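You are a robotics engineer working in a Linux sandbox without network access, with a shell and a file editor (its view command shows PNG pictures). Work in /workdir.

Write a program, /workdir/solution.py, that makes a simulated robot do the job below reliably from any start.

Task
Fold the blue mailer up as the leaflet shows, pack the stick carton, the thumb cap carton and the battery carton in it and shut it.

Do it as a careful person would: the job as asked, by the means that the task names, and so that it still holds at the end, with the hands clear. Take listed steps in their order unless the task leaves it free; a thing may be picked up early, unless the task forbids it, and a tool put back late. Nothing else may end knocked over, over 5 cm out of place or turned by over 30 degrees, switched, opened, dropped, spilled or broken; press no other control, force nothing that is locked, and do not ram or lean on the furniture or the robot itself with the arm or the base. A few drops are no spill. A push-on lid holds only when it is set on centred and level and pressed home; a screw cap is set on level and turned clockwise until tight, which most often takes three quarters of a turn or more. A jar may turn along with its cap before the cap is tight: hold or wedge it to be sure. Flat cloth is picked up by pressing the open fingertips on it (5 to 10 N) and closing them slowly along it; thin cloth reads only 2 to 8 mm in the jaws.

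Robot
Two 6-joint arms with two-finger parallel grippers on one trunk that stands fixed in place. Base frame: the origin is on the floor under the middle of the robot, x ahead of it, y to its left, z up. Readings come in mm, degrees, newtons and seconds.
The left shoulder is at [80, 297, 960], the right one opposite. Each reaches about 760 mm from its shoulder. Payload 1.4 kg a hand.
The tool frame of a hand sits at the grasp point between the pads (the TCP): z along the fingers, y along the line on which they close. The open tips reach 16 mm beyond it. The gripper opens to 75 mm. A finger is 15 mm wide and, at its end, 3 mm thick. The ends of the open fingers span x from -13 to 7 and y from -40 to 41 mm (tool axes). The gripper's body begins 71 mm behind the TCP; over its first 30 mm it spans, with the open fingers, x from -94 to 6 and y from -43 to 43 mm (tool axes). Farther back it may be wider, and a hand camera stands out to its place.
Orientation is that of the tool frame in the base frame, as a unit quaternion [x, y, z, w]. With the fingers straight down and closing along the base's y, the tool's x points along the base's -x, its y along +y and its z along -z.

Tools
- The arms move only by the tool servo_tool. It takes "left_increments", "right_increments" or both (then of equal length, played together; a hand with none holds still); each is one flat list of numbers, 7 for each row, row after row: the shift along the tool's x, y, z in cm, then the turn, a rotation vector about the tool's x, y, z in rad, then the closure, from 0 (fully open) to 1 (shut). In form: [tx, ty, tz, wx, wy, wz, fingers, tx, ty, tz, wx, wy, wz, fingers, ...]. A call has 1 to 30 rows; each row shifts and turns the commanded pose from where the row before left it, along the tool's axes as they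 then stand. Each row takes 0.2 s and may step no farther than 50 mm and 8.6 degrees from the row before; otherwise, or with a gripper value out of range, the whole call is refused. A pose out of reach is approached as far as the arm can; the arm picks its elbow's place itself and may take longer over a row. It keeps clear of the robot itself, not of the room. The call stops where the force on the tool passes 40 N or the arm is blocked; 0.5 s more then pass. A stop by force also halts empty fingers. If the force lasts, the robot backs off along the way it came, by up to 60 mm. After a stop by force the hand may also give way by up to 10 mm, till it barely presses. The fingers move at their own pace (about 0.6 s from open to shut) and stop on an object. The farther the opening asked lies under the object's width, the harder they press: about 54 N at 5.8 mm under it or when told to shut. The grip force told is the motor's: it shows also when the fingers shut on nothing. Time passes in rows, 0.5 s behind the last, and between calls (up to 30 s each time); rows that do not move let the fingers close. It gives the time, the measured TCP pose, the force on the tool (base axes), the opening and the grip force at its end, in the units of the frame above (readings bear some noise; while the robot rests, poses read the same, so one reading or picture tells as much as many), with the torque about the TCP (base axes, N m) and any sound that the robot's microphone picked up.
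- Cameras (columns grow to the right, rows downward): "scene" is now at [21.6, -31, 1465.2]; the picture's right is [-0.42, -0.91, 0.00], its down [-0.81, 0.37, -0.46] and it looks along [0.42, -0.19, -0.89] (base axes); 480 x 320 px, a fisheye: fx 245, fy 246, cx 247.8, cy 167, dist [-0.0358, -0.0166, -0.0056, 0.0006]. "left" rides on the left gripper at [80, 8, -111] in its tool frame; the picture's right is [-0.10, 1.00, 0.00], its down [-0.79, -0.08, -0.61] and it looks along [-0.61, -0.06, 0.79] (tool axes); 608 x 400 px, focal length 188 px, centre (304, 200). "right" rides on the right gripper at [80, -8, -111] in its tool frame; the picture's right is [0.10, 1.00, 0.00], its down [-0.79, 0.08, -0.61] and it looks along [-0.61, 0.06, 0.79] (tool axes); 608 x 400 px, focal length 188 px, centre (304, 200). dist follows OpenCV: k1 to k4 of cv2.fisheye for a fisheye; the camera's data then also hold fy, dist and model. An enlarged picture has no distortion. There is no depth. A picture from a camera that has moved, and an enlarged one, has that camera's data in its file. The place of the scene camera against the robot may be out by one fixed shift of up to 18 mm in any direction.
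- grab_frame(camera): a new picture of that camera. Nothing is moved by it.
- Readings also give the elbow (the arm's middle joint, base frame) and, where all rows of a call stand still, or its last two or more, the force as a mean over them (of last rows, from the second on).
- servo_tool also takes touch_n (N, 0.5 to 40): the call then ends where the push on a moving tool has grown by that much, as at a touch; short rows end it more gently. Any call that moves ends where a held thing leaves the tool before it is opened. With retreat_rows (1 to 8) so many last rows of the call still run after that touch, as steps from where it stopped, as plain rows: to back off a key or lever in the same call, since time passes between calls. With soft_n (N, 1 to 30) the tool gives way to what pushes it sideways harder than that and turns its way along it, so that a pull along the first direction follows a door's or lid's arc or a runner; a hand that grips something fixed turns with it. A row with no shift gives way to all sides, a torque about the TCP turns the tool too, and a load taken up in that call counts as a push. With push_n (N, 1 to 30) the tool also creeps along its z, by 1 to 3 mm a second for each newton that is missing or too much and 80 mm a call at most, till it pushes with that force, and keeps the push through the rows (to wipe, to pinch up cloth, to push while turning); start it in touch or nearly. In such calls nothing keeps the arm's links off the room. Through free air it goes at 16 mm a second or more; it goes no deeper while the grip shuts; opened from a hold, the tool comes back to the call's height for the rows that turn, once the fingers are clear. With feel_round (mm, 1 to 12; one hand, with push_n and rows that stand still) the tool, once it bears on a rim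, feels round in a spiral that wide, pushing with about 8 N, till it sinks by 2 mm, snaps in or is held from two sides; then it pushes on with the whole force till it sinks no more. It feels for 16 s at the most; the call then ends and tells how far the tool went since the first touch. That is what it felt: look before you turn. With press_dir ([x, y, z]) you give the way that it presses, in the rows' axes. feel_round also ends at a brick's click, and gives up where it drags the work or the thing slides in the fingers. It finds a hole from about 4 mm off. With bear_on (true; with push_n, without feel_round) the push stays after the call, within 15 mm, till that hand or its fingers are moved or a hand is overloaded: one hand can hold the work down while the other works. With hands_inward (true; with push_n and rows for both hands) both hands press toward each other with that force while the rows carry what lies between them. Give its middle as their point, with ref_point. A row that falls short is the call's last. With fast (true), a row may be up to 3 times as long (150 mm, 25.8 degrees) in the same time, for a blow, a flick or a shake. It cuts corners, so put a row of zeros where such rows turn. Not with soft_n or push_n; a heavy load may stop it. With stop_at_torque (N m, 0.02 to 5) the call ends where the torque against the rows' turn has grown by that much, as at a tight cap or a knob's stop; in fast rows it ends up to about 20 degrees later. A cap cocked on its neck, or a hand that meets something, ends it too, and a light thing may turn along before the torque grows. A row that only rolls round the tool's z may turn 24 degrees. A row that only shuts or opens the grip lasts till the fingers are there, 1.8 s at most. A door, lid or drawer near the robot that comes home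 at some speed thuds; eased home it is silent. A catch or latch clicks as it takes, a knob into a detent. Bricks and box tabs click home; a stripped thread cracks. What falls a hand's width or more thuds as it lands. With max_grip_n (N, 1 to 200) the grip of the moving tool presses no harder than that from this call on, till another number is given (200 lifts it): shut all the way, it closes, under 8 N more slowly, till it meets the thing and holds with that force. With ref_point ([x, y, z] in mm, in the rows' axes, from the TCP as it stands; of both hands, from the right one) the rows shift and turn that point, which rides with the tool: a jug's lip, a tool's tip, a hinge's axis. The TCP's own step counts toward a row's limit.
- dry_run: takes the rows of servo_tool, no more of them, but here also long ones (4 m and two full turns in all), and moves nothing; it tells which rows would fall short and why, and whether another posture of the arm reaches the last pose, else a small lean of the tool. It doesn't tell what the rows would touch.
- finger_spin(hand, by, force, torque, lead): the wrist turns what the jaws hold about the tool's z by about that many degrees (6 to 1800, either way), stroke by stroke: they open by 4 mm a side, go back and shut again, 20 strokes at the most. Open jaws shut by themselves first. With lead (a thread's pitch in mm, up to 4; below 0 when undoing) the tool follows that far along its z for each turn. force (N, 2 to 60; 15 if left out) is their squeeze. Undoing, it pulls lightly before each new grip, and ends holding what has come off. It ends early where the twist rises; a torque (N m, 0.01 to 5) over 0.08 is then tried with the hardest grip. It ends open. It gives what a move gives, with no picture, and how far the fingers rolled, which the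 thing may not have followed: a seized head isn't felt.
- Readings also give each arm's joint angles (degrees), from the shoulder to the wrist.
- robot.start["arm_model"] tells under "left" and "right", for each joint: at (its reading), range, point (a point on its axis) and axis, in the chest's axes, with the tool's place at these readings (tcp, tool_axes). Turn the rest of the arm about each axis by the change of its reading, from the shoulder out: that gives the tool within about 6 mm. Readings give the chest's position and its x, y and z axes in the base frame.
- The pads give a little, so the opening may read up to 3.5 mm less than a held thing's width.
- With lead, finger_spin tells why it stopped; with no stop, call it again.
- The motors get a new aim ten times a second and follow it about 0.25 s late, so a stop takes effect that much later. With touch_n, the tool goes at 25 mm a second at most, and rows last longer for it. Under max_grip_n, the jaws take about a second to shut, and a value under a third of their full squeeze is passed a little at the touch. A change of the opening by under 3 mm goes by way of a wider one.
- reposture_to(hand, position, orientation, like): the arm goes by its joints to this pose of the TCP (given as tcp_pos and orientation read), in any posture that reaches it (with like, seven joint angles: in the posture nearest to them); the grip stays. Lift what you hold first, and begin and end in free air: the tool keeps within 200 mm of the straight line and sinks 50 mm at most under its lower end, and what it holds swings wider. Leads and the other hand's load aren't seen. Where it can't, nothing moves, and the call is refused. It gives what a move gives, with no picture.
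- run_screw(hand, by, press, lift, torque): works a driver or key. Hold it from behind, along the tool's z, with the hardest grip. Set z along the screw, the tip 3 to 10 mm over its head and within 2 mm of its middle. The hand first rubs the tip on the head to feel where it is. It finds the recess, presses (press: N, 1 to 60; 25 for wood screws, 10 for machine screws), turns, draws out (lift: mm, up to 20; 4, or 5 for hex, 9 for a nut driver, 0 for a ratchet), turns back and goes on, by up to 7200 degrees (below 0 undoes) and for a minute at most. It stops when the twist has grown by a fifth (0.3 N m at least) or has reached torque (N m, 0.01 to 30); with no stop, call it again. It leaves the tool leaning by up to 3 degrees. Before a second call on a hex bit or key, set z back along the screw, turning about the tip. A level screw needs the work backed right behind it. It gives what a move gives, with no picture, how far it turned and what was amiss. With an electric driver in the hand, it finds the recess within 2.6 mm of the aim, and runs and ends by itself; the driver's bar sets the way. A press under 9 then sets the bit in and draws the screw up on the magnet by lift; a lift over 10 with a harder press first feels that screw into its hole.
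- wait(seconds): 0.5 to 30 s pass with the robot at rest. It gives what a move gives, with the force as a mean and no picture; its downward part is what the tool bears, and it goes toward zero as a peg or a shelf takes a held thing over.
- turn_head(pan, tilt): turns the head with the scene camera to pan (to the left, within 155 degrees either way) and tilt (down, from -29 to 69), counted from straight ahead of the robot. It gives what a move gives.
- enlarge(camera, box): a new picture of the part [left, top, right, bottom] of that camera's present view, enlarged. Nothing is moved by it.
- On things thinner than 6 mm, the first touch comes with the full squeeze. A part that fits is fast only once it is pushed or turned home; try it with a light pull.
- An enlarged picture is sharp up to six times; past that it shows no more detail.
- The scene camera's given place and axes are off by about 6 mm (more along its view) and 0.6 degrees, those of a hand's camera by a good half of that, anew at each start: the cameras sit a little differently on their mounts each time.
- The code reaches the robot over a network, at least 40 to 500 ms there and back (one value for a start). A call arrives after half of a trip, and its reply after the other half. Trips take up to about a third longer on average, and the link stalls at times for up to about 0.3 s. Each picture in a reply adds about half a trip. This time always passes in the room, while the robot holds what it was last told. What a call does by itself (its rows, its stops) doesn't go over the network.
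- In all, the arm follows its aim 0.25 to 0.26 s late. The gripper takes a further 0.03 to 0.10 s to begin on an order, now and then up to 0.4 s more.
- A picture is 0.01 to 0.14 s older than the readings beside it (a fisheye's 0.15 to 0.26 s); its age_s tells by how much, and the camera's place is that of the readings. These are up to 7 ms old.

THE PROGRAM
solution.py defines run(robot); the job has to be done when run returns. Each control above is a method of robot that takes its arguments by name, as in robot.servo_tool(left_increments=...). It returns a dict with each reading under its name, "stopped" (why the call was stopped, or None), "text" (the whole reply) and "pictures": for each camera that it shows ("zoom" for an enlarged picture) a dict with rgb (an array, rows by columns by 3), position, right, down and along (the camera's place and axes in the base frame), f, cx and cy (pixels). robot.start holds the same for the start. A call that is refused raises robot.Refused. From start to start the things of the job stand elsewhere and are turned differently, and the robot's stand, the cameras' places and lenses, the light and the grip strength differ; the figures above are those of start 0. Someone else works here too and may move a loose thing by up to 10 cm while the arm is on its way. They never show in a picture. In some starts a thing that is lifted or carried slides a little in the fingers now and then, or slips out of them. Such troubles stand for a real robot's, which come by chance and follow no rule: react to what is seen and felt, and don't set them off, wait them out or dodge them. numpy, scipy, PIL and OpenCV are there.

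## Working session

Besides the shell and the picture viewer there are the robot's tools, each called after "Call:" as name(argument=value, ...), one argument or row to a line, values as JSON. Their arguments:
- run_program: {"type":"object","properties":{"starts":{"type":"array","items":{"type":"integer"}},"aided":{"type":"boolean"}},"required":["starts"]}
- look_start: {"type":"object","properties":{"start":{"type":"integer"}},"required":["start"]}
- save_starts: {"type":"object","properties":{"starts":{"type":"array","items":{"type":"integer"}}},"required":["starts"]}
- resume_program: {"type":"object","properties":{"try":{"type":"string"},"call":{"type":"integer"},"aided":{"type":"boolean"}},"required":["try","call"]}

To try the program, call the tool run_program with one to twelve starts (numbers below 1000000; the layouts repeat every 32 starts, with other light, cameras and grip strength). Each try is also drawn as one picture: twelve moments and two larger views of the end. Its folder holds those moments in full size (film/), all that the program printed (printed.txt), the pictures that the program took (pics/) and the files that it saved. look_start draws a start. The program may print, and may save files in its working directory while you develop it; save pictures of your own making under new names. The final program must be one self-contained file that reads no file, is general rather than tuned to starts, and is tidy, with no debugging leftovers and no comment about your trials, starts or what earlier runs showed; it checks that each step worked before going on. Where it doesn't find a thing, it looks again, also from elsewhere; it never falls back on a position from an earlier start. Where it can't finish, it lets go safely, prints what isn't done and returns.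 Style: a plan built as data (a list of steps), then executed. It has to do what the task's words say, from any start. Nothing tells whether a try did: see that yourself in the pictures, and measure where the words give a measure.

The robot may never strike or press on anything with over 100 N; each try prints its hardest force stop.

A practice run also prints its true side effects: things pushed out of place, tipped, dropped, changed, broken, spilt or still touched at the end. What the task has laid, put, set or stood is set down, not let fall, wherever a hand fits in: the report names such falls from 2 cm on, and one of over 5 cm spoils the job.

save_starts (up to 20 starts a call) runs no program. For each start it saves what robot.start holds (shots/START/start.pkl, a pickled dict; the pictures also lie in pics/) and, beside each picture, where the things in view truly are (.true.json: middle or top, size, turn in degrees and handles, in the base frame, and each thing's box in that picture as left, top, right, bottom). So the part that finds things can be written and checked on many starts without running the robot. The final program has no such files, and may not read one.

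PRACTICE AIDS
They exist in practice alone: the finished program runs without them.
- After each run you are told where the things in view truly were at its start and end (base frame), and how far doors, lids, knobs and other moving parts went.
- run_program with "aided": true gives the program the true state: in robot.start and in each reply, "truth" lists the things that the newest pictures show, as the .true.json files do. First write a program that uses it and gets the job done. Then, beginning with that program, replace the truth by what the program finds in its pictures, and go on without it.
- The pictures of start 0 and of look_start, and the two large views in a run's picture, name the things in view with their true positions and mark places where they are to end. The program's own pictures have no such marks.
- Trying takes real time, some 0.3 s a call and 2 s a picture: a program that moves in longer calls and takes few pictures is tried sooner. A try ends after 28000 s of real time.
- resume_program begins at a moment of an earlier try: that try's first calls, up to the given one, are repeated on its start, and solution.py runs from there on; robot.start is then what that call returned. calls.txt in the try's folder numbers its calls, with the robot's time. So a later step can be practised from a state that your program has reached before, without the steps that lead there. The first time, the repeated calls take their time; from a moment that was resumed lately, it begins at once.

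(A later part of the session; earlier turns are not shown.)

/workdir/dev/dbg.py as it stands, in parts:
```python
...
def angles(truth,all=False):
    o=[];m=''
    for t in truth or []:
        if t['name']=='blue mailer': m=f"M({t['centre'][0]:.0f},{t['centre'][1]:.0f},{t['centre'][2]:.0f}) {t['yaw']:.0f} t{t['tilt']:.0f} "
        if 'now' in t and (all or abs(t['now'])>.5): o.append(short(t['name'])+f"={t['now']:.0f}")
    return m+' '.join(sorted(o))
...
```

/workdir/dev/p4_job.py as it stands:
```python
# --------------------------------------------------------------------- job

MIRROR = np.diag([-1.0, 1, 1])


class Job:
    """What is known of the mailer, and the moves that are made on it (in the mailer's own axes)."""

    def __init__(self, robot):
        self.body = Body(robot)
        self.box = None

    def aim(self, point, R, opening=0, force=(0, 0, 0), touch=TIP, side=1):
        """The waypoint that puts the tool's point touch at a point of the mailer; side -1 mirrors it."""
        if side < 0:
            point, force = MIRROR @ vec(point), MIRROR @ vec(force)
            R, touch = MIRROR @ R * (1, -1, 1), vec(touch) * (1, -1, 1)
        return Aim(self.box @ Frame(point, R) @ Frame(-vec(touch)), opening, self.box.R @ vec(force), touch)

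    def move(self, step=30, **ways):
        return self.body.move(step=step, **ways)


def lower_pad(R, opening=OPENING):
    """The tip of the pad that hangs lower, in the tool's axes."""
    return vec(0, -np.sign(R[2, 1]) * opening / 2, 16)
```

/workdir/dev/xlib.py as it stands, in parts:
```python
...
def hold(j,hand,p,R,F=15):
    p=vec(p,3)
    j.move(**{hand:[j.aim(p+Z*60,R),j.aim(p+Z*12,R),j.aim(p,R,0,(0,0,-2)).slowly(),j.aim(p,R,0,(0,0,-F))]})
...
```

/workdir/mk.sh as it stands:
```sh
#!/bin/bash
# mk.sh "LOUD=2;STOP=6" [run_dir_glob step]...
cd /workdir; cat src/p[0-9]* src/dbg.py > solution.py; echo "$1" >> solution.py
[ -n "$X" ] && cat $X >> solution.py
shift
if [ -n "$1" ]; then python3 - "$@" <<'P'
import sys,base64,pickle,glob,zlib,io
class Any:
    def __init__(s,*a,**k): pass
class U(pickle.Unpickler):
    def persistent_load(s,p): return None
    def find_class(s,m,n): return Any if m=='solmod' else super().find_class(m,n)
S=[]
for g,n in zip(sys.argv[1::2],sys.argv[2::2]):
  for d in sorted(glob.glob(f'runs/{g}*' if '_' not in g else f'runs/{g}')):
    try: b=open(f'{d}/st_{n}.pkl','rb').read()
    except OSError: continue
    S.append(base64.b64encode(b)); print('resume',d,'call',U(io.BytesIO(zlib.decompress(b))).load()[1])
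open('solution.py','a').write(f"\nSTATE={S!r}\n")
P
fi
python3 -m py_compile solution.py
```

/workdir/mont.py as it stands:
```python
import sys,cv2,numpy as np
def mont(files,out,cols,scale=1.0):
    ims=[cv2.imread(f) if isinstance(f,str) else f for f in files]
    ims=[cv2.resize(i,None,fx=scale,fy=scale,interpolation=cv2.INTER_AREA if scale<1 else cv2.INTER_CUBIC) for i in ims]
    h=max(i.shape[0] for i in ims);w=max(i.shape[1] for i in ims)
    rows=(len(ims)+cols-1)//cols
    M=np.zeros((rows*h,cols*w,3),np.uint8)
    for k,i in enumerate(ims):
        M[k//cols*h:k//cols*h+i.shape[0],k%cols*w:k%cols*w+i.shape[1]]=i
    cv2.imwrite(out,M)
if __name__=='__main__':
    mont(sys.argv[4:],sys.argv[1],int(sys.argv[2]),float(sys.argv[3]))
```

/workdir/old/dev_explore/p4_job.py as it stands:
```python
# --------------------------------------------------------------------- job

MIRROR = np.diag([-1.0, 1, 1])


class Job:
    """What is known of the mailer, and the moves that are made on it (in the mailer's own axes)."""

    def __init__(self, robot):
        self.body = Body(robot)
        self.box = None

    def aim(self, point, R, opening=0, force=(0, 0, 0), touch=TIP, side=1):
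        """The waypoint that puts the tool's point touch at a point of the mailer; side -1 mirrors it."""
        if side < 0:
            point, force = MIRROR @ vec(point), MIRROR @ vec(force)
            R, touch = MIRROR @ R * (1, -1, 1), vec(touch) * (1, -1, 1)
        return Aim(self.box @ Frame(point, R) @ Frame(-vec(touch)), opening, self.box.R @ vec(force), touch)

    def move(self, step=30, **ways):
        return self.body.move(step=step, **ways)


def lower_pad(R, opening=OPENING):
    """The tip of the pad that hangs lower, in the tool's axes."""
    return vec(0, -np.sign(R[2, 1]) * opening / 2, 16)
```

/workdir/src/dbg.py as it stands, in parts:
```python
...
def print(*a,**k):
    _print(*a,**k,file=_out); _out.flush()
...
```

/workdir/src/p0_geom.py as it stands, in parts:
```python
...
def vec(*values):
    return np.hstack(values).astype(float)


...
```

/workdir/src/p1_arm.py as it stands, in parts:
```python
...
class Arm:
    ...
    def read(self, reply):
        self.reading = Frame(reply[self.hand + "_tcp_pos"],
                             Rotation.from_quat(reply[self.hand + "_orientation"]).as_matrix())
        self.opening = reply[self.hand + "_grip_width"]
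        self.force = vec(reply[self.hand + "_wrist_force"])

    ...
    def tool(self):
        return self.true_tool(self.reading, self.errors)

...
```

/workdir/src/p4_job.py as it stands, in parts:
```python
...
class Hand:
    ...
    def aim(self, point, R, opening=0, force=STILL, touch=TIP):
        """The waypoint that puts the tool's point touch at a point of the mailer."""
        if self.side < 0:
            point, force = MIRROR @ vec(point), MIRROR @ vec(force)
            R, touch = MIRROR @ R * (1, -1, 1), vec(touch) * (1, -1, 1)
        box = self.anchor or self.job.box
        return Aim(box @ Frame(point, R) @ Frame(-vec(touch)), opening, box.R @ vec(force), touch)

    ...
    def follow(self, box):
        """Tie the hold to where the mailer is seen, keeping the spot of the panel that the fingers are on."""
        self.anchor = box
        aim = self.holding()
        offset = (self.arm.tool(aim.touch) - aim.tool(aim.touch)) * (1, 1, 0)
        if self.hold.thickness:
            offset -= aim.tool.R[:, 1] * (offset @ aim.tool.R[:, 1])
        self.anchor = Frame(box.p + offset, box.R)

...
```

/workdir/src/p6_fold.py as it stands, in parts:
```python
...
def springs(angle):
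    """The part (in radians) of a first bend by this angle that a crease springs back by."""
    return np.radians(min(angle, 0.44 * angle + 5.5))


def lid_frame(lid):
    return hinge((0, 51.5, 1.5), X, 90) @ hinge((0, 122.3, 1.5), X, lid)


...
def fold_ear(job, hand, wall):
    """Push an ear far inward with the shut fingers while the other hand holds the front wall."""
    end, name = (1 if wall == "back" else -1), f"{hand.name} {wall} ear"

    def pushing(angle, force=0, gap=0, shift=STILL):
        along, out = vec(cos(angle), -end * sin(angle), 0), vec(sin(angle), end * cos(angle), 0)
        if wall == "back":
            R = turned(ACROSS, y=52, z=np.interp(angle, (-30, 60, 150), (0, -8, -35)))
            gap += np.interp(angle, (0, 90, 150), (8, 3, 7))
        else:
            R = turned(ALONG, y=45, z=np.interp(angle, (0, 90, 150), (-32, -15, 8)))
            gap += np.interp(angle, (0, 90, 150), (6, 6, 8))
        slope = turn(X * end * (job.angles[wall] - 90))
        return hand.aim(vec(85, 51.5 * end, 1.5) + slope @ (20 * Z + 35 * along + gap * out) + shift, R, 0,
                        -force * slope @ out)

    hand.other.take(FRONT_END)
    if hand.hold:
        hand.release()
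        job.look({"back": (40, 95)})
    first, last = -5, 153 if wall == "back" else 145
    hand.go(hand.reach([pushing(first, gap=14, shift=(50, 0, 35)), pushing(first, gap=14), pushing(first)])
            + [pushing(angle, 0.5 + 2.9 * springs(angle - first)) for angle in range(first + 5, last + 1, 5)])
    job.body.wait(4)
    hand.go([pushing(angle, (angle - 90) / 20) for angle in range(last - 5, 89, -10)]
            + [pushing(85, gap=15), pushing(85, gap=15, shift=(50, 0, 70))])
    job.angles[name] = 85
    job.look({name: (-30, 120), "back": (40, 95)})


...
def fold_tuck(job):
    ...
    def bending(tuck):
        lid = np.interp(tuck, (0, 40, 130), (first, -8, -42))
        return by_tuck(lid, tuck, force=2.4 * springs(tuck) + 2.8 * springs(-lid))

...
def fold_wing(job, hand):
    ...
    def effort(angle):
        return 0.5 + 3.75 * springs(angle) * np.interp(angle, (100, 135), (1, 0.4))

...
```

View /workdir/m.png

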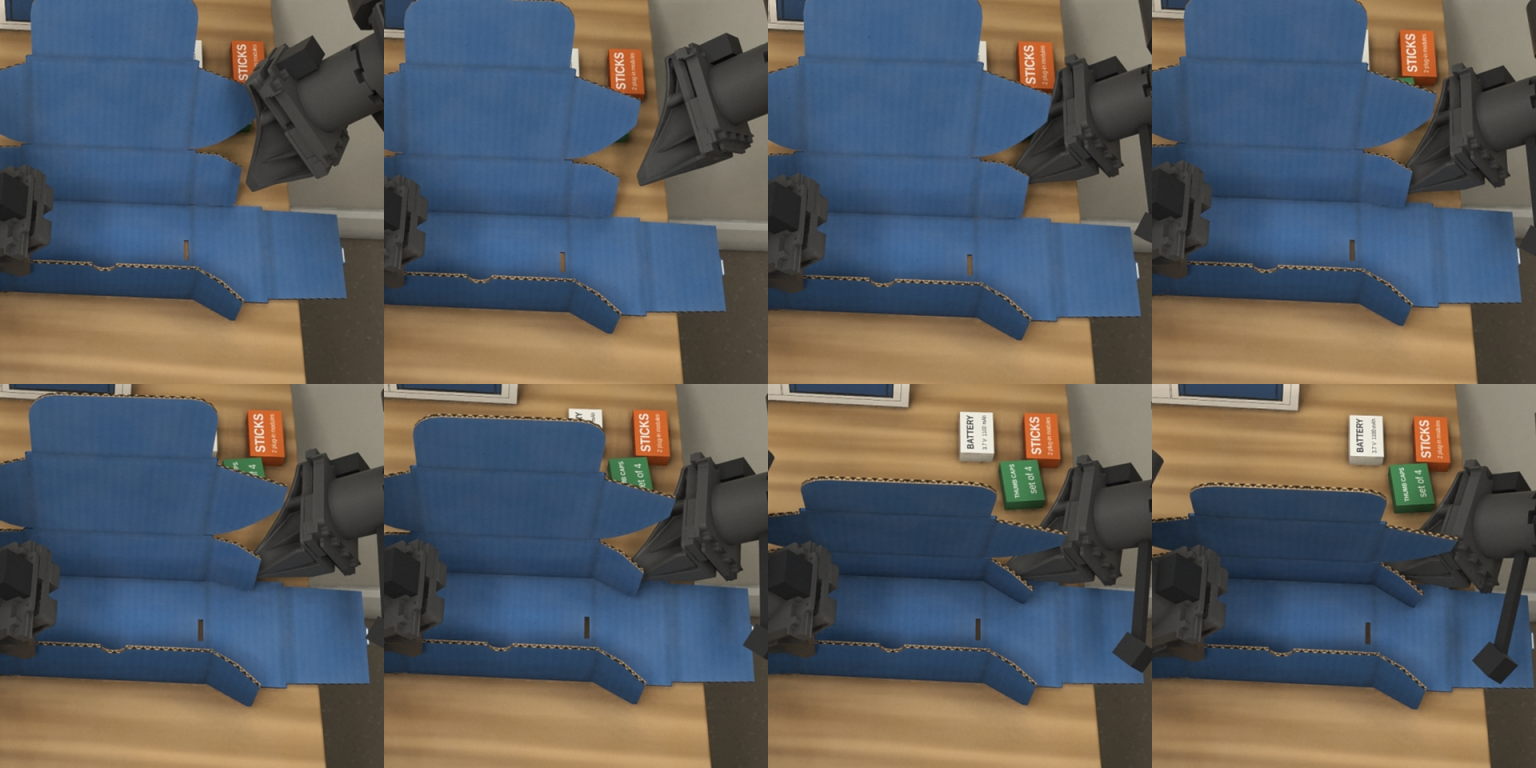

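```bash
cd /workdir && python3 - <<'P'
s=open('src/p6_fold.py').read()
s=s.replace('''def lid_frame(lid):''','''def resistance(angle):
    """How hard a fresh crease resists a bend by this angle, in the measure of springs."""
    return np.interp(angle, (0, 10, 22, 90, 150), (0, 0.45, 0.72, 0.8, 1.25))


def lid_frame(lid):''',1)
s=s.replace('''        return hand.aim(vec(85, 51.5 * end, 1.5) + slope @ (20 * Z + 35 * along + gap * out) + shift, R, 0,
                        -force * slope @ out)''','''        height, down = np.interp(angle, (20, 90), (15, 20)), np.interp(angle, (50, 90), (0.3, 0))
        return hand.aim(vec(85, 51.5 * end, 1.5) + slope @ (height * Z + 37 * along + gap * out) + shift, R, 0,
                        -force * (out + down * Z))''')
s=s.replace('''    first, last = -5, 153 if wall == "back" else 145''','''    first, last = int(min(job.angles[name], 0)) - 5, 153 if wall == "back" else 145''')
s=s.replace("0.5 + 2.9 * springs(angle - first)) for angle in range(first + 5, last + 1, 5)]","0.5 + 3.2 * resistance(angle - first)) for angle in range(first + 4, last + 1, 4)]")
s=s.replace("force=2.4 * springs(tuck) + 2.8 * springs(-lid))","force=2.4 * springs(tuck) + 2.8 * springs(-lid))")
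s=s.replace("0.5 + 3.75 * springs(angle) *","0.5 + 3.75 * resistance(angle) *")
open('src/p6_fold.py','w').write(s)
s=open('src/p4_job.py').read()
s=s.replace('''        offset = (self.arm.tool(aim.touch) - aim.tool(aim.touch)) * (1, 1, 0)
        if self.hold.thickness:
            offset -= aim.tool.R[:, 1] * (offset @ aim.tool.R[:, 1])
''','''        offset = self.arm.tool(aim.touch) - aim.tool(aim.touch)
        offset[2] = np.clip(offset[2], 0, 8) if self.hold.thickness else 0
        if self.hold.thickness:
            offset -= aim.tool.R[:, 1] * (offset @ aim.tool.R[:, 1])
''')
open('src/p4_job.py','w').write(s)
P
./mk.sh "LOUD=2;TRIES=1" 090 9
```

```text
resume runs/090_start21 call 134
```

Call:
resume_program(
  try="090_start21",
  call=134,
  aided=true,
)

```text
start 21: the program ran to its end; ended at 492 s after 47 calls; force stops 0; side effects: spares box left back ear is still touched; spares box lid is still touched; picture: runs/092_start21/film.png
truly, at the start (base frame, mm): blue mailer middle [283.0, 149.0, 741.0], turned -88.0 degrees; stick carton middle [270.0, -143.0, 748.0], turned 121.0 degrees; blue mailer inside top [287.0, 150.0, 743.0], turned -88.0 degrees; thumb cap carton middle [556.0, -120.0, 748.0], turned 6.0 degrees; battery carton middle [453.0, -123.0, 748.0], turned 61.0 degrees; blue mailer back wall middle [370.0, 153.0, 741.0], turned to -0.0 degrees (shut 90.0, open 0.0); blue mailer front wall middle [196.0, 146.0, 741.0], turned to -0.0 degrees (shut 90.0, open 0.0); blue mailer left outer wall middle [277.0, 273.0, 741.0], turned to -0.0 degrees (shut 90.0, open 0.0); blue mailer left back ear middle [364.0, 261.0, 741.0], turned to 0.0 degrees (shut 90.0, open 0.0); blue mailer right outer wall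 middle [288.0, 25.0, 741.0], turned to -0.0 degrees (shut 90.0, open 0.0); blue mailer right back ear middle [373.0, 45.0, 741.0], turned to 0.0 degrees (shut 90.0, open 0.0); blue mailer left front ear middle [193.0, 253.0, 741.0], turned to -0.0 degrees (shut 90.0, open 0.0); blue mailer right front ear middle [202.0, 38.0, 741.0], turned to -0.0 degrees (shut 90.0, open 0.0); blue mailer left wall top middle [276.0, 312.0, 741.0], turned to -0.0 degrees (shut 90.0, open 0.0); blue mailer lid middle [455.0, 157.0, 741.0], turned to -0.0 degrees (shut 90.0, open 0.0); blue mailer right wall top middle [290.0, -13.0, 741.0], turned to -0.0 degrees (shut 90.0, open 0.0)
truly, at the end (base frame, mm): blue mailer middle [393.0, 26.0, 741.0], turned -91.0 degrees; stick carton middle [616.0, -144.0, 748.0], turned 0.0 degrees; blue mailer inside top [397.0, 25.0, 743.0], turned -91.0 degrees; thumb cap carton middle [556.0, -120.0, 748.0], turned 6.0 degrees; battery carton middle [618.0, -74.0, 748.0], turned 0.0 degrees; blue mailer left back ear middle [421.0, 109.0, 775.0], turned to 93.2 degrees (shut 90.0, open 0.0); blue mailer left front ear middle [355.0, 108.0, 780.0], turned to 97.1 degrees (shut 90.0, open 0.0); blue mailer left outer wall middle [394.0, 150.0, 742.0], turned to 0.2 degrees (shut 90.0, open 0.0); blue mailer right lid wing middle [441.0, -78.0, 862.0], turned to -1.2 degrees (shut 90.0, open 0.0); blue mailer left lid wing middle [442.0, 128.0, 862.0], turned to -0.0 degrees (shut 90.0, open 0.0); blue mailer back wall middle [443.0, 25.0, 777.0], turned to 92.5 degrees (shut 90.0, open 0.0); blue mailer left wall top middle [394.0, 188.0, 742.0], turned to -0.0 degrees (shut 90.0, open 0.0); blue mailer right back ear middle [419.0, -64.0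, 775.0], turned to 80.2 degrees (shut 90.0, open 0.0); blue mailer right front ear middle [338.0, -81.0, 776.0], turned to 17.7 degrees (shut 90.0, open 0.0); blue mailer lid middle [441.0, 25.0, 862.0], turned to -2.7 degrees (shut 90.0, open 0.0); blue mailer front wall middle [332.0, 26.0, 775.0], turned to 74.7 degrees (shut 90.0, open 0.0)
truly, parts that move: blue mailer back wall turns from 90 (shut) to 0 (open) degrees: -0 at the start, -0 to 92.5 on the way, 92.5 at the end; blue mailer front wall turns from 90 (shut) to 0 (open) degrees: -0 at the start, -0 to 95.7 on the way, 74.7 at the end; blue mailer left outer wall turns from 90 (shut) to 0 (open) degrees: -0 at the start, -0 to 3.5 on the way, 0.2 at the end; blue mailer left back ear turns from 90 (shut) to 0 (open) degrees: 0 at the start, 0 to 142.8 on the way, 93.2 at the end; blue mailer right outer wall turns from 90 (shut) to 0 (open) degrees: -0 at the start, -0 to 4.1 on the way, 2.5 at the end; blue mailer right back ear turns from 90 (shut) to 0 (open) degrees: 0 at the start, 0 to 138.1 on the way, 80.2 at the end; blue mailer left front ear turns from 90 (shut) to 0 (open) degrees: -0 at the start, -12.2 to 167.3 on the way, 97.1 at the end; blue mailer right front ear turns from 90 (shut) to 0 (open) degrees: -0 at the start, -28.7 to 160.1 on the way, 17.7 at the end
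14 roll the right wall over its check failed
```

```bash
cd /workdir; for d in runs/092*; do echo $d; cat $d/log.txt; done
```

```text
runs/092_start21
      135 l bear_down  [ 3. -2. -2.] F [-1. -3. 15.] w2.6 M(386,11,0) FW=90 LFE=-4 RFE=-29
      138 r fold_ear  [ 0. 12.  8.] F [ 1. -1.  1.] w0.0 M(387,11,0) BW=46 RBE=138
      140 r fold_ear  [-1. -1. -1.] F [-1.  0. -2.] w0.0 M(387,11,0) RBE=80
    look 141 e(-0,3,1) RBE=82/80 BW=66/46 mis1205
9 fold the right back ear in c141 75s  M(387,11,0) 
      142 l bear_down  [ 0. -2. -2.] F [-2. -2. 14.] w2.6 M(387,11,0) 
      145 r fold_ear  [ -9. -15.   3.] F [ 1. -1.  1.] w0.0 M(387,11,0) BW=65 RFE=160
      147 r fold_ear  [1. 2. 1.] F [-0. -1. -0.] w0.0 M(387,11,0) RFE=93
    look 148 e(-0,3,0) RFE=94/93 BW=66/65 mis1237
10 fold the right front ear i c148 149s  M(387,11,0) 
      149 r take  [-3. -4.  2.] F [ 2. -1.  6.] w2.6 M(388,12,0) RFE=25
      150 r bear_down  [ 0. -3. -0.] F [ 1. -1. 15.] w2.6 M(388,12,0) 
      151 l release  [ 0. -0.  0.] F [-1.  2. -1.] w24.7 M(388,12,0) LFE=-12
    look 152 e(1,3,1) BW=66/65 mis1206
      154 l fold_ear  [ 1. 11.  6.] F [ 3. -2.  3.] w0.0 M(388,12,0) BW=47 LBE=143
      156 l fold_ear  [ 0. -1. -0.] F [-1.  1. -1.] w0.0 M(389,12,0) LBE=83
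    look 157 e(1,2,0) LBE=85/83 BW=65/47 mis1197
11 fold the left back ear in c157 249s  M(389,12,0) 
      158 r bear_down  [-0. -4. -0.] F [ 3. -4. 15.] w2.6 M(389,12,0) 
      160 l fold_ear  [ -7. -15.   3.] F [1. 1. 1.] w0.0 M(389,12,0) BW=64 LFE=167
      162 l fold_ear  [-2. -1. -1.] F [-1. -1. -2.] w0.0 M(389,12,0) LFE=97
    look 163 e(1,3,0) LFE=98/97 BW=66/64 mis1178
12 fold the left front ear in c163 306s  M(389,12,0) 
      164 r bear_down  [-0. -4.  0.] F [ 3. -4. 14.] w2.6 M(389,12,0) 
      165 l raise_back  [ 2. -2. -2.] F [-0.  0.  3.] w2.1 M(389,12,0) LBE=90
      166 l raise_back  [-0. -2. -2.] F [-1.  2.  4.] w2.1 M(390,12,0) BW=89
      167 l bear_down  [ 1. -5. -4.] F [-1. -0. 12.] w2.1 M(390,12,0) 
      168 r release  [1. 0. 1.] F [ 0. -0. -2.] w24.7 M(390,12,0) RFE=49
    look 169 e(-0,1,-0) BW=90/90 FW=92/92 mis0
13 set the back wall upright c169 355s  M(390,12,0) 
      170 l bear_down  [ 0. -1. -5.] F [-0.  0. 10.] w2.1 M(390,12,0) 
      172 r roll_side  [ 8.  2. -4.] F [ 4.  1. -0.] w0.0 M(387,31,2) t11 BW=78
      173 l roll_side  [13.  1. -5.] F [ 5. -2. 14.] w2.1 M(392,27,0) BW=90 LBE=93 RIW=3 ROW=4 RWT=3
    look 174 e(1,-0,0) ROW=4/4 mis0
      176 r roll_side  [-8. 16. 14.] F [ 2. -1.  8.] w33.8 M(392,27,0) FW=84 RBE=100 RFE=84 RWT=71
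      177 r lock_side  [-1.  8.  8.] F [-0.  0.  2.] w12.7 M(392,27,0) RBE=86 RFE=67
      178 r lock_side  [ 3. -1. -6.] F [-0.  0. 14.] w3.1 M(393,26,0) RFE=45
      179 r lock_side  [0. 2. 1.] F [ 1.  1. -1.] w25.2 M(393,26,0) FW=76 RBE=80 RFE=49
   >> 180 the right forearm leant on something, up to 4 N
      181 r lock_side  [-1. -2.  0.] F [-0.  0. -2.] w0.0 M(393,26,-1) RFE=18
  ! check 181 M(393,26,-1) 
14 roll the right wall over c181 443s its check failed M(393,26,-1) 
```

```bash
cd /workdir; python3 - <<'P'
s=open('/workdir/dev/xlib.py').read()
for n in ('roll','lock','E','W'):
    i=s.rfind(f'def {n}(')
    if i>=0: print(s[i:s.find('\ndef ',i+5)])
P
./mk.sh "LOUD=2;TRIES=1;STOP=15;SPLIT={'roll_side':2}" 092 14
```

```text
def roll(j,s,H,up=28):
    b=j.body; h=hand_of(s); o=hand_of(-s); mv=lambda w,**k:j.move(**{h:w},**k); U,K,V=chain_aims(j,s)
    j.move(**{o:[H(),H(dz=up,roll=3).slowly(8)],h:b.swing(h,U((275,-10,70),55))}); shot(j,(130*s,0,30),150); tstat(j,'lifted',o)
    mv([U((265,-10,16),55),U((260,-10,10),55).slowly(),U((205,-5,12),55).slowly(8)])
    j.move(**{o:[H(dz=5).slowly(8),H().slowly(),H(F=14)]}); shot(j,(100*s,0,30),170); tstat(j,'lowered',o); j.box=true_blank(SPY.truth)
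    mv([K(8,35,45,55),K(20,42,45,55),K(38,50,42,52),K(55,55,40,50),K(60,56,40,50,30),K(65,58,40,50,60),K(78,60,38,50,60),V(50,60,52),V(40,58,42),V(25,49,38)],step=12); shot(j,(70*s,0,50),120); tstat(j,'120',h)
    mv([V(10,38,28),V(3,34,22),V(0,34,12,(-1,0,-3))],step=12); tstat(j,'150',h)
def lock(j,s):
    b=j.body; h=hand_of(s); mv=lambda w,**k:j.move(**{h:w},**k); U,K,V=chain_aims(j,s)
    mv([V(0,g,20,(-1,0,0)) for g in (26,18)]+[V(0,12,20,(0,0,0),0)]*5+[V(0,10,20,(0,0,0),13)]*3,grip=26); tstat(j,'hard',h)
    mv([V(0,10,24,(0,0,0),13)]+[V(0,10,24,(0,0,0),0)]*5+[V(0,10,z,(0,0,-F),0) for z,F in((22,5),(18,10),(14,14),(11,16),(10,16),(10,16))],grip=6); tstat(j,'slid',h)
    mv([V(0,10,13,(0,0,0),0)]+[V(0,10,13,(0,0,0),25)]*4+[V(0,10,100,(0,0,0),25).shifted(j.box.R@Y*-25)],grip=200); tstat(j,'up',h)
    T=lambda z,F=0,y=-10:j.aim((84,y,z),turn(X*18)@turn(Y*10)@tool_axes(-Z,X),0,(0,0,-F),TIP,s)
    mv([T(100,y=-25),T(86),T(75,2).slowly(),T(75,27),T(75,27),T(75,27)]); stat(j,'press',h)
    mv([T(75),T(110)]); shot(j,(70*s,0,50),120); tstat(j,'pressed',h)
def E(j,s,wall,g=0,F=0,back=0,dz=0,roll=0):
    W=turn(X*(wall-90)); R=turn(Y*-roll)@W@turn(X*42)@tool_axes(-Z,-Y)
    return j.aim(vec(-85,51.5,1.5)+W@vec(0,-25,38)-back*R[:,2]+dz*Z,R,g,(0,0,-F),TIP,s)
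def W(j,s,g=0,F=0,dz=0,roll=0): return j.aim((84.8,-3,38+dz),turn(Y*roll)@turn(X*30)@tool_axes(-Z,-Y),g,(0,0,-F),TIP,s)
resume runs/092_start21 call 169
```

Call:
resume_program(
  try="092_start21",
  call=169,
  aided=true,
)

```text
start 21: the program ran to its end; ended at 515 s after 42 calls; force stops 0; side effects: spares box left back ear is still touched; picture: runs/093_start21/film.png
truly, at the start (base frame, mm): blue mailer middle [283.0, 149.0, 741.0], turned -88.0 degrees; stick carton middle [270.0, -143.0, 748.0], turned 121.0 degrees; blue mailer inside top [287.0, 150.0, 743.0], turned -88.0 degrees; thumb cap carton middle [556.0, -120.0, 748.0], turned 6.0 degrees; battery carton middle [453.0, -123.0, 748.0], turned 61.0 degrees; blue mailer back wall middle [370.0, 153.0, 741.0], turned to -0.0 degrees (shut 90.0, open 0.0); blue mailer front wall middle [196.0, 146.0, 741.0], turned to -0.0 degrees (shut 90.0, open 0.0); blue mailer left outer wall middle [277.0, 273.0, 741.0], turned to -0.0 degrees (shut 90.0, open 0.0); blue mailer left back ear middle [364.0, 261.0, 741.0], turned to 0.0 degrees (shut 90.0, open 0.0); blue mailer right outer wall middle [288.0, 25.0, 741.0], turned to -0.0 degrees (shut 90.0, open 0.0); blue mailer right back ear middle [373.0, 45.0, 741.0], turned to 0.0 degrees (shut 90.0, open 0.0); blue mailer left front ear middle [193.0, 253.0, 741.0], turned to -0.0 degrees (shut 90.0, open 0.0); blue mailer right front ear middle [202.0, 38.0, 741.0], turned to -0.0 degrees (shut 90.0, open 0.0); blue mailer left wall top middle [276.0, 312.0, 741.0], turned to -0.0 degrees (shut 90.0, open 0.0); blue mailer lid middle [455.0, 157.0, 741.0], turned to -0.0 degrees (shut 90.0, open 0.0); blue mailer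 right wall top middle [290.0, -13.0, 741.0], turned to -0.0 degrees (shut 90.0, open 0.0)
truly, at the end (base frame, mm): blue mailer middle [397.0, 26.0, 742.0], turned -89.0 degrees; stick carton middle [616.0, -144.0, 748.0], turned 0.0 degrees; blue mailer inside top [401.0, 26.0, 744.0], turned -89.0 degrees; thumb cap carton middle [556.0, -120.0, 748.0], turned 6.0 degrees; battery carton middle [618.0, -74.0, 748.0], turned 0.0 degrees; blue mailer left back ear middle [424.0, 110.0, 776.0], turned to 93.1 degrees (shut 90.0, open 0.0); blue mailer left front ear middle [358.0, 108.0, 781.0], turned to 97.2 degrees (shut 90.0, open 0.0); blue mailer left outer wall middle [396.0, 150.0, 743.0], turned to 0.3 degrees (shut 90.0, open 0.0); blue mailer left lid wing middle [445.0, 129.0, 863.0], turned to -0.2 degrees (shut 90.0, open 0.0); blue mailer back wall middle [448.0, 26.0, 778.0], turned to 91.7 degrees (shut 90.0, open 0.0); blue mailer left wall top middle [395.0, 189.0, 744.0], turned to 0.0 degrees (shut 90.0, open 0.0); blue mailer front wall middle [336.0, 25.0, 776.0], turned to 74.8 degrees (shut 90.0, open 0.0); blue mailer lid middle [446.0, 26.0, 863.0], turned to -1.4 degrees (shut 90.0, open 0.0); blue mailer left inner wall middle [395.0, 227.0, 744.0], turned to -0.0 degrees (shut 90.0, open 0.0); blue mailer right back ear middle [427.0, -66.0, 775.0], turned to 71.9 degrees (shut 90.0, open 0.0); blue mailer tuck flap middle [446.0, 25.0, 945.0], turned to 0.4 degrees (shut 90.0, open 0.0)
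truly, parts that move: blue mailer back wall turns from 90 (shut) to 0 (open) degrees: -0 at the start, -0 to 91.7 on the way, 91.7 at the end; blue mailer front wall turns from 90 (shut) to 0 (open) degrees: -0 at the start, -0 to 95.7 on the way, 74.8 at the end; blue mailer left outer wall turns from 90 (shut) to 0 (open) degrees: -0 at the start, -0 to 3.5 on the way, 0.3 at the end; blue mailer left back ear turns from 90 (shut) to 0 (open) degrees: 0 at the start, 0 to 142.8 on the way, 93.1 at the end; blue mailer right outer wall turns from 90 (shut) to 0 (open) degrees: -0 at the start, -0 to 17.3 on the way, 3.2 at the end; blue mailer right back ear turns from 90 (shut) to 0 (open) degrees: 0 at the start, 0 to 138.1 on the way, 71.9 at the end; blue mailer left front ear turns from 90 (shut) to 0 (open) degrees: -0 at the start, -12.2 to 167.3 on the way, 97.2 at the end; blue mailer right front ear turns from 90 (shut) to 0 (open) degrees: -0 at the start, -28.7 to 160.1 on the way, 48.8 at the end
14 roll the right wall over stopped in row 23 (left hand): the arm was blocked; the commanded pose is now the measured one
```

```bash
cd /workdir; for d in runs/093*; do echo $d; cat $d/log.txt; done; python3 mont.py m.png 4 0.9 $(ls runs/093*/pics/*.png | tail -8)
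```

```text
runs/093_start21
      170 l bear_down  [ 0. -1. -5.] F [-1.  2. 10.] w2.1 M(390,12,0) BW=91 FW=92 LBE=90 LFE=97 RFE=49
      174 r roll_side [260. -13.  10.] [-0. -0. -0.] F [1. 0. 1.] w0.0 M(384,11,2) t12 BW=77 LBE=87
      177 r roll_side [205.  -8.  12.] [ 8.  3. -3.] F [ 4.  1. -1.] w0.0 M(389,30,3) t12 ROW=3
      180 l roll_side [85. 22. 40.] [14.  5.  3.] F [ 4. -0.  4.] w2.1 M(394,30,1) BW=91 LBE=92 RIW=4 RWT=4
      183 l roll_side [85. 22. 40.] [15.  2. -5.] F [ 5. -0. 14.] w2.3 M(394,29,1) 
    look 184 e(0,0,-0) ROW=3/3 mis0
      187 r roll_side [186.  -3.  68.] [ 2.  1. -1.] F [ 2.  3. -2.] w0.0 M(394,29,1) FW=80 RIW=14 ROW=17 RWT=29
      190 r roll_side [121.  -3. 106.] [-1. -4. -2.] F [ 1.  0. -2.] w0.0 M(394,29,1) RBE=80 RFE=54 RIW=0 RWT=37
      193 r roll_side [100.  -3. 109.] [-1. -3. -3.] F [1. 0. 1.] w59.5 M(394,29,1) ROW=3
      196 r roll_side [90. -0. 52.] [-5. -8. -4.] F [ 1. -3.  0.] w59.5 M(394,29,1) FW=76
      199 r roll_side [90. -0. 38.] [-13.  -6.   3.] F [ 1. -2.  2.] w49.4 M(394,28,1) RBE=92 RFE=62
      202 r roll_side [90. -0. 22.] [-15.  -3.  -1.] F [ 2. -2.  2.] w33.8 M(395,28,1) RBE=80
      205 r roll_side [90. -0. 12.] [-4. -6. -5.] F [ 1. -1.  1.] w33.8 M(395,28,1) RBE=72 RFE=43
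      206 r lock_side  [-4.  1.  0.] F [-2.  1. -1.] w13.0 M(395,28,1) RFE=49
      207 r lock_side  [  8. -16.  -7.] F [ 1. -3. 20.] w0.0 M(395,28,1) RFE=32
      208 r lock_side  [1. 0. 0.] F [ 1.  0. -2.] w25.0 M(395,27,1) RFE=49
   >> 209 the right forearm leant on something, up to 10 N
   >> 209 stopped in row 23 (left hand): the arm was blocked; the commanded pose is now the measured one
  ! failed 209 stopped in row 23 (left hand): the arm was blocked; the commanded pose is now the measured ['roll_side:1462', 'lock_side:1477', '_go3:1764'] M(399,27,0) 
      210 r back_off  [-0.  2.  4.] F [-1.  0. -3.] w14.0 M(398,27,1) 
      211 r park  [-3.  4.  2.] F [0. 3. 1.] w0.0 M(397,26,1) 
14 roll the right wall over c211 174s stopped in row 23 (left hand): the arm was blocked; the commanded pose is now the measured one M(397,26,1) 
```

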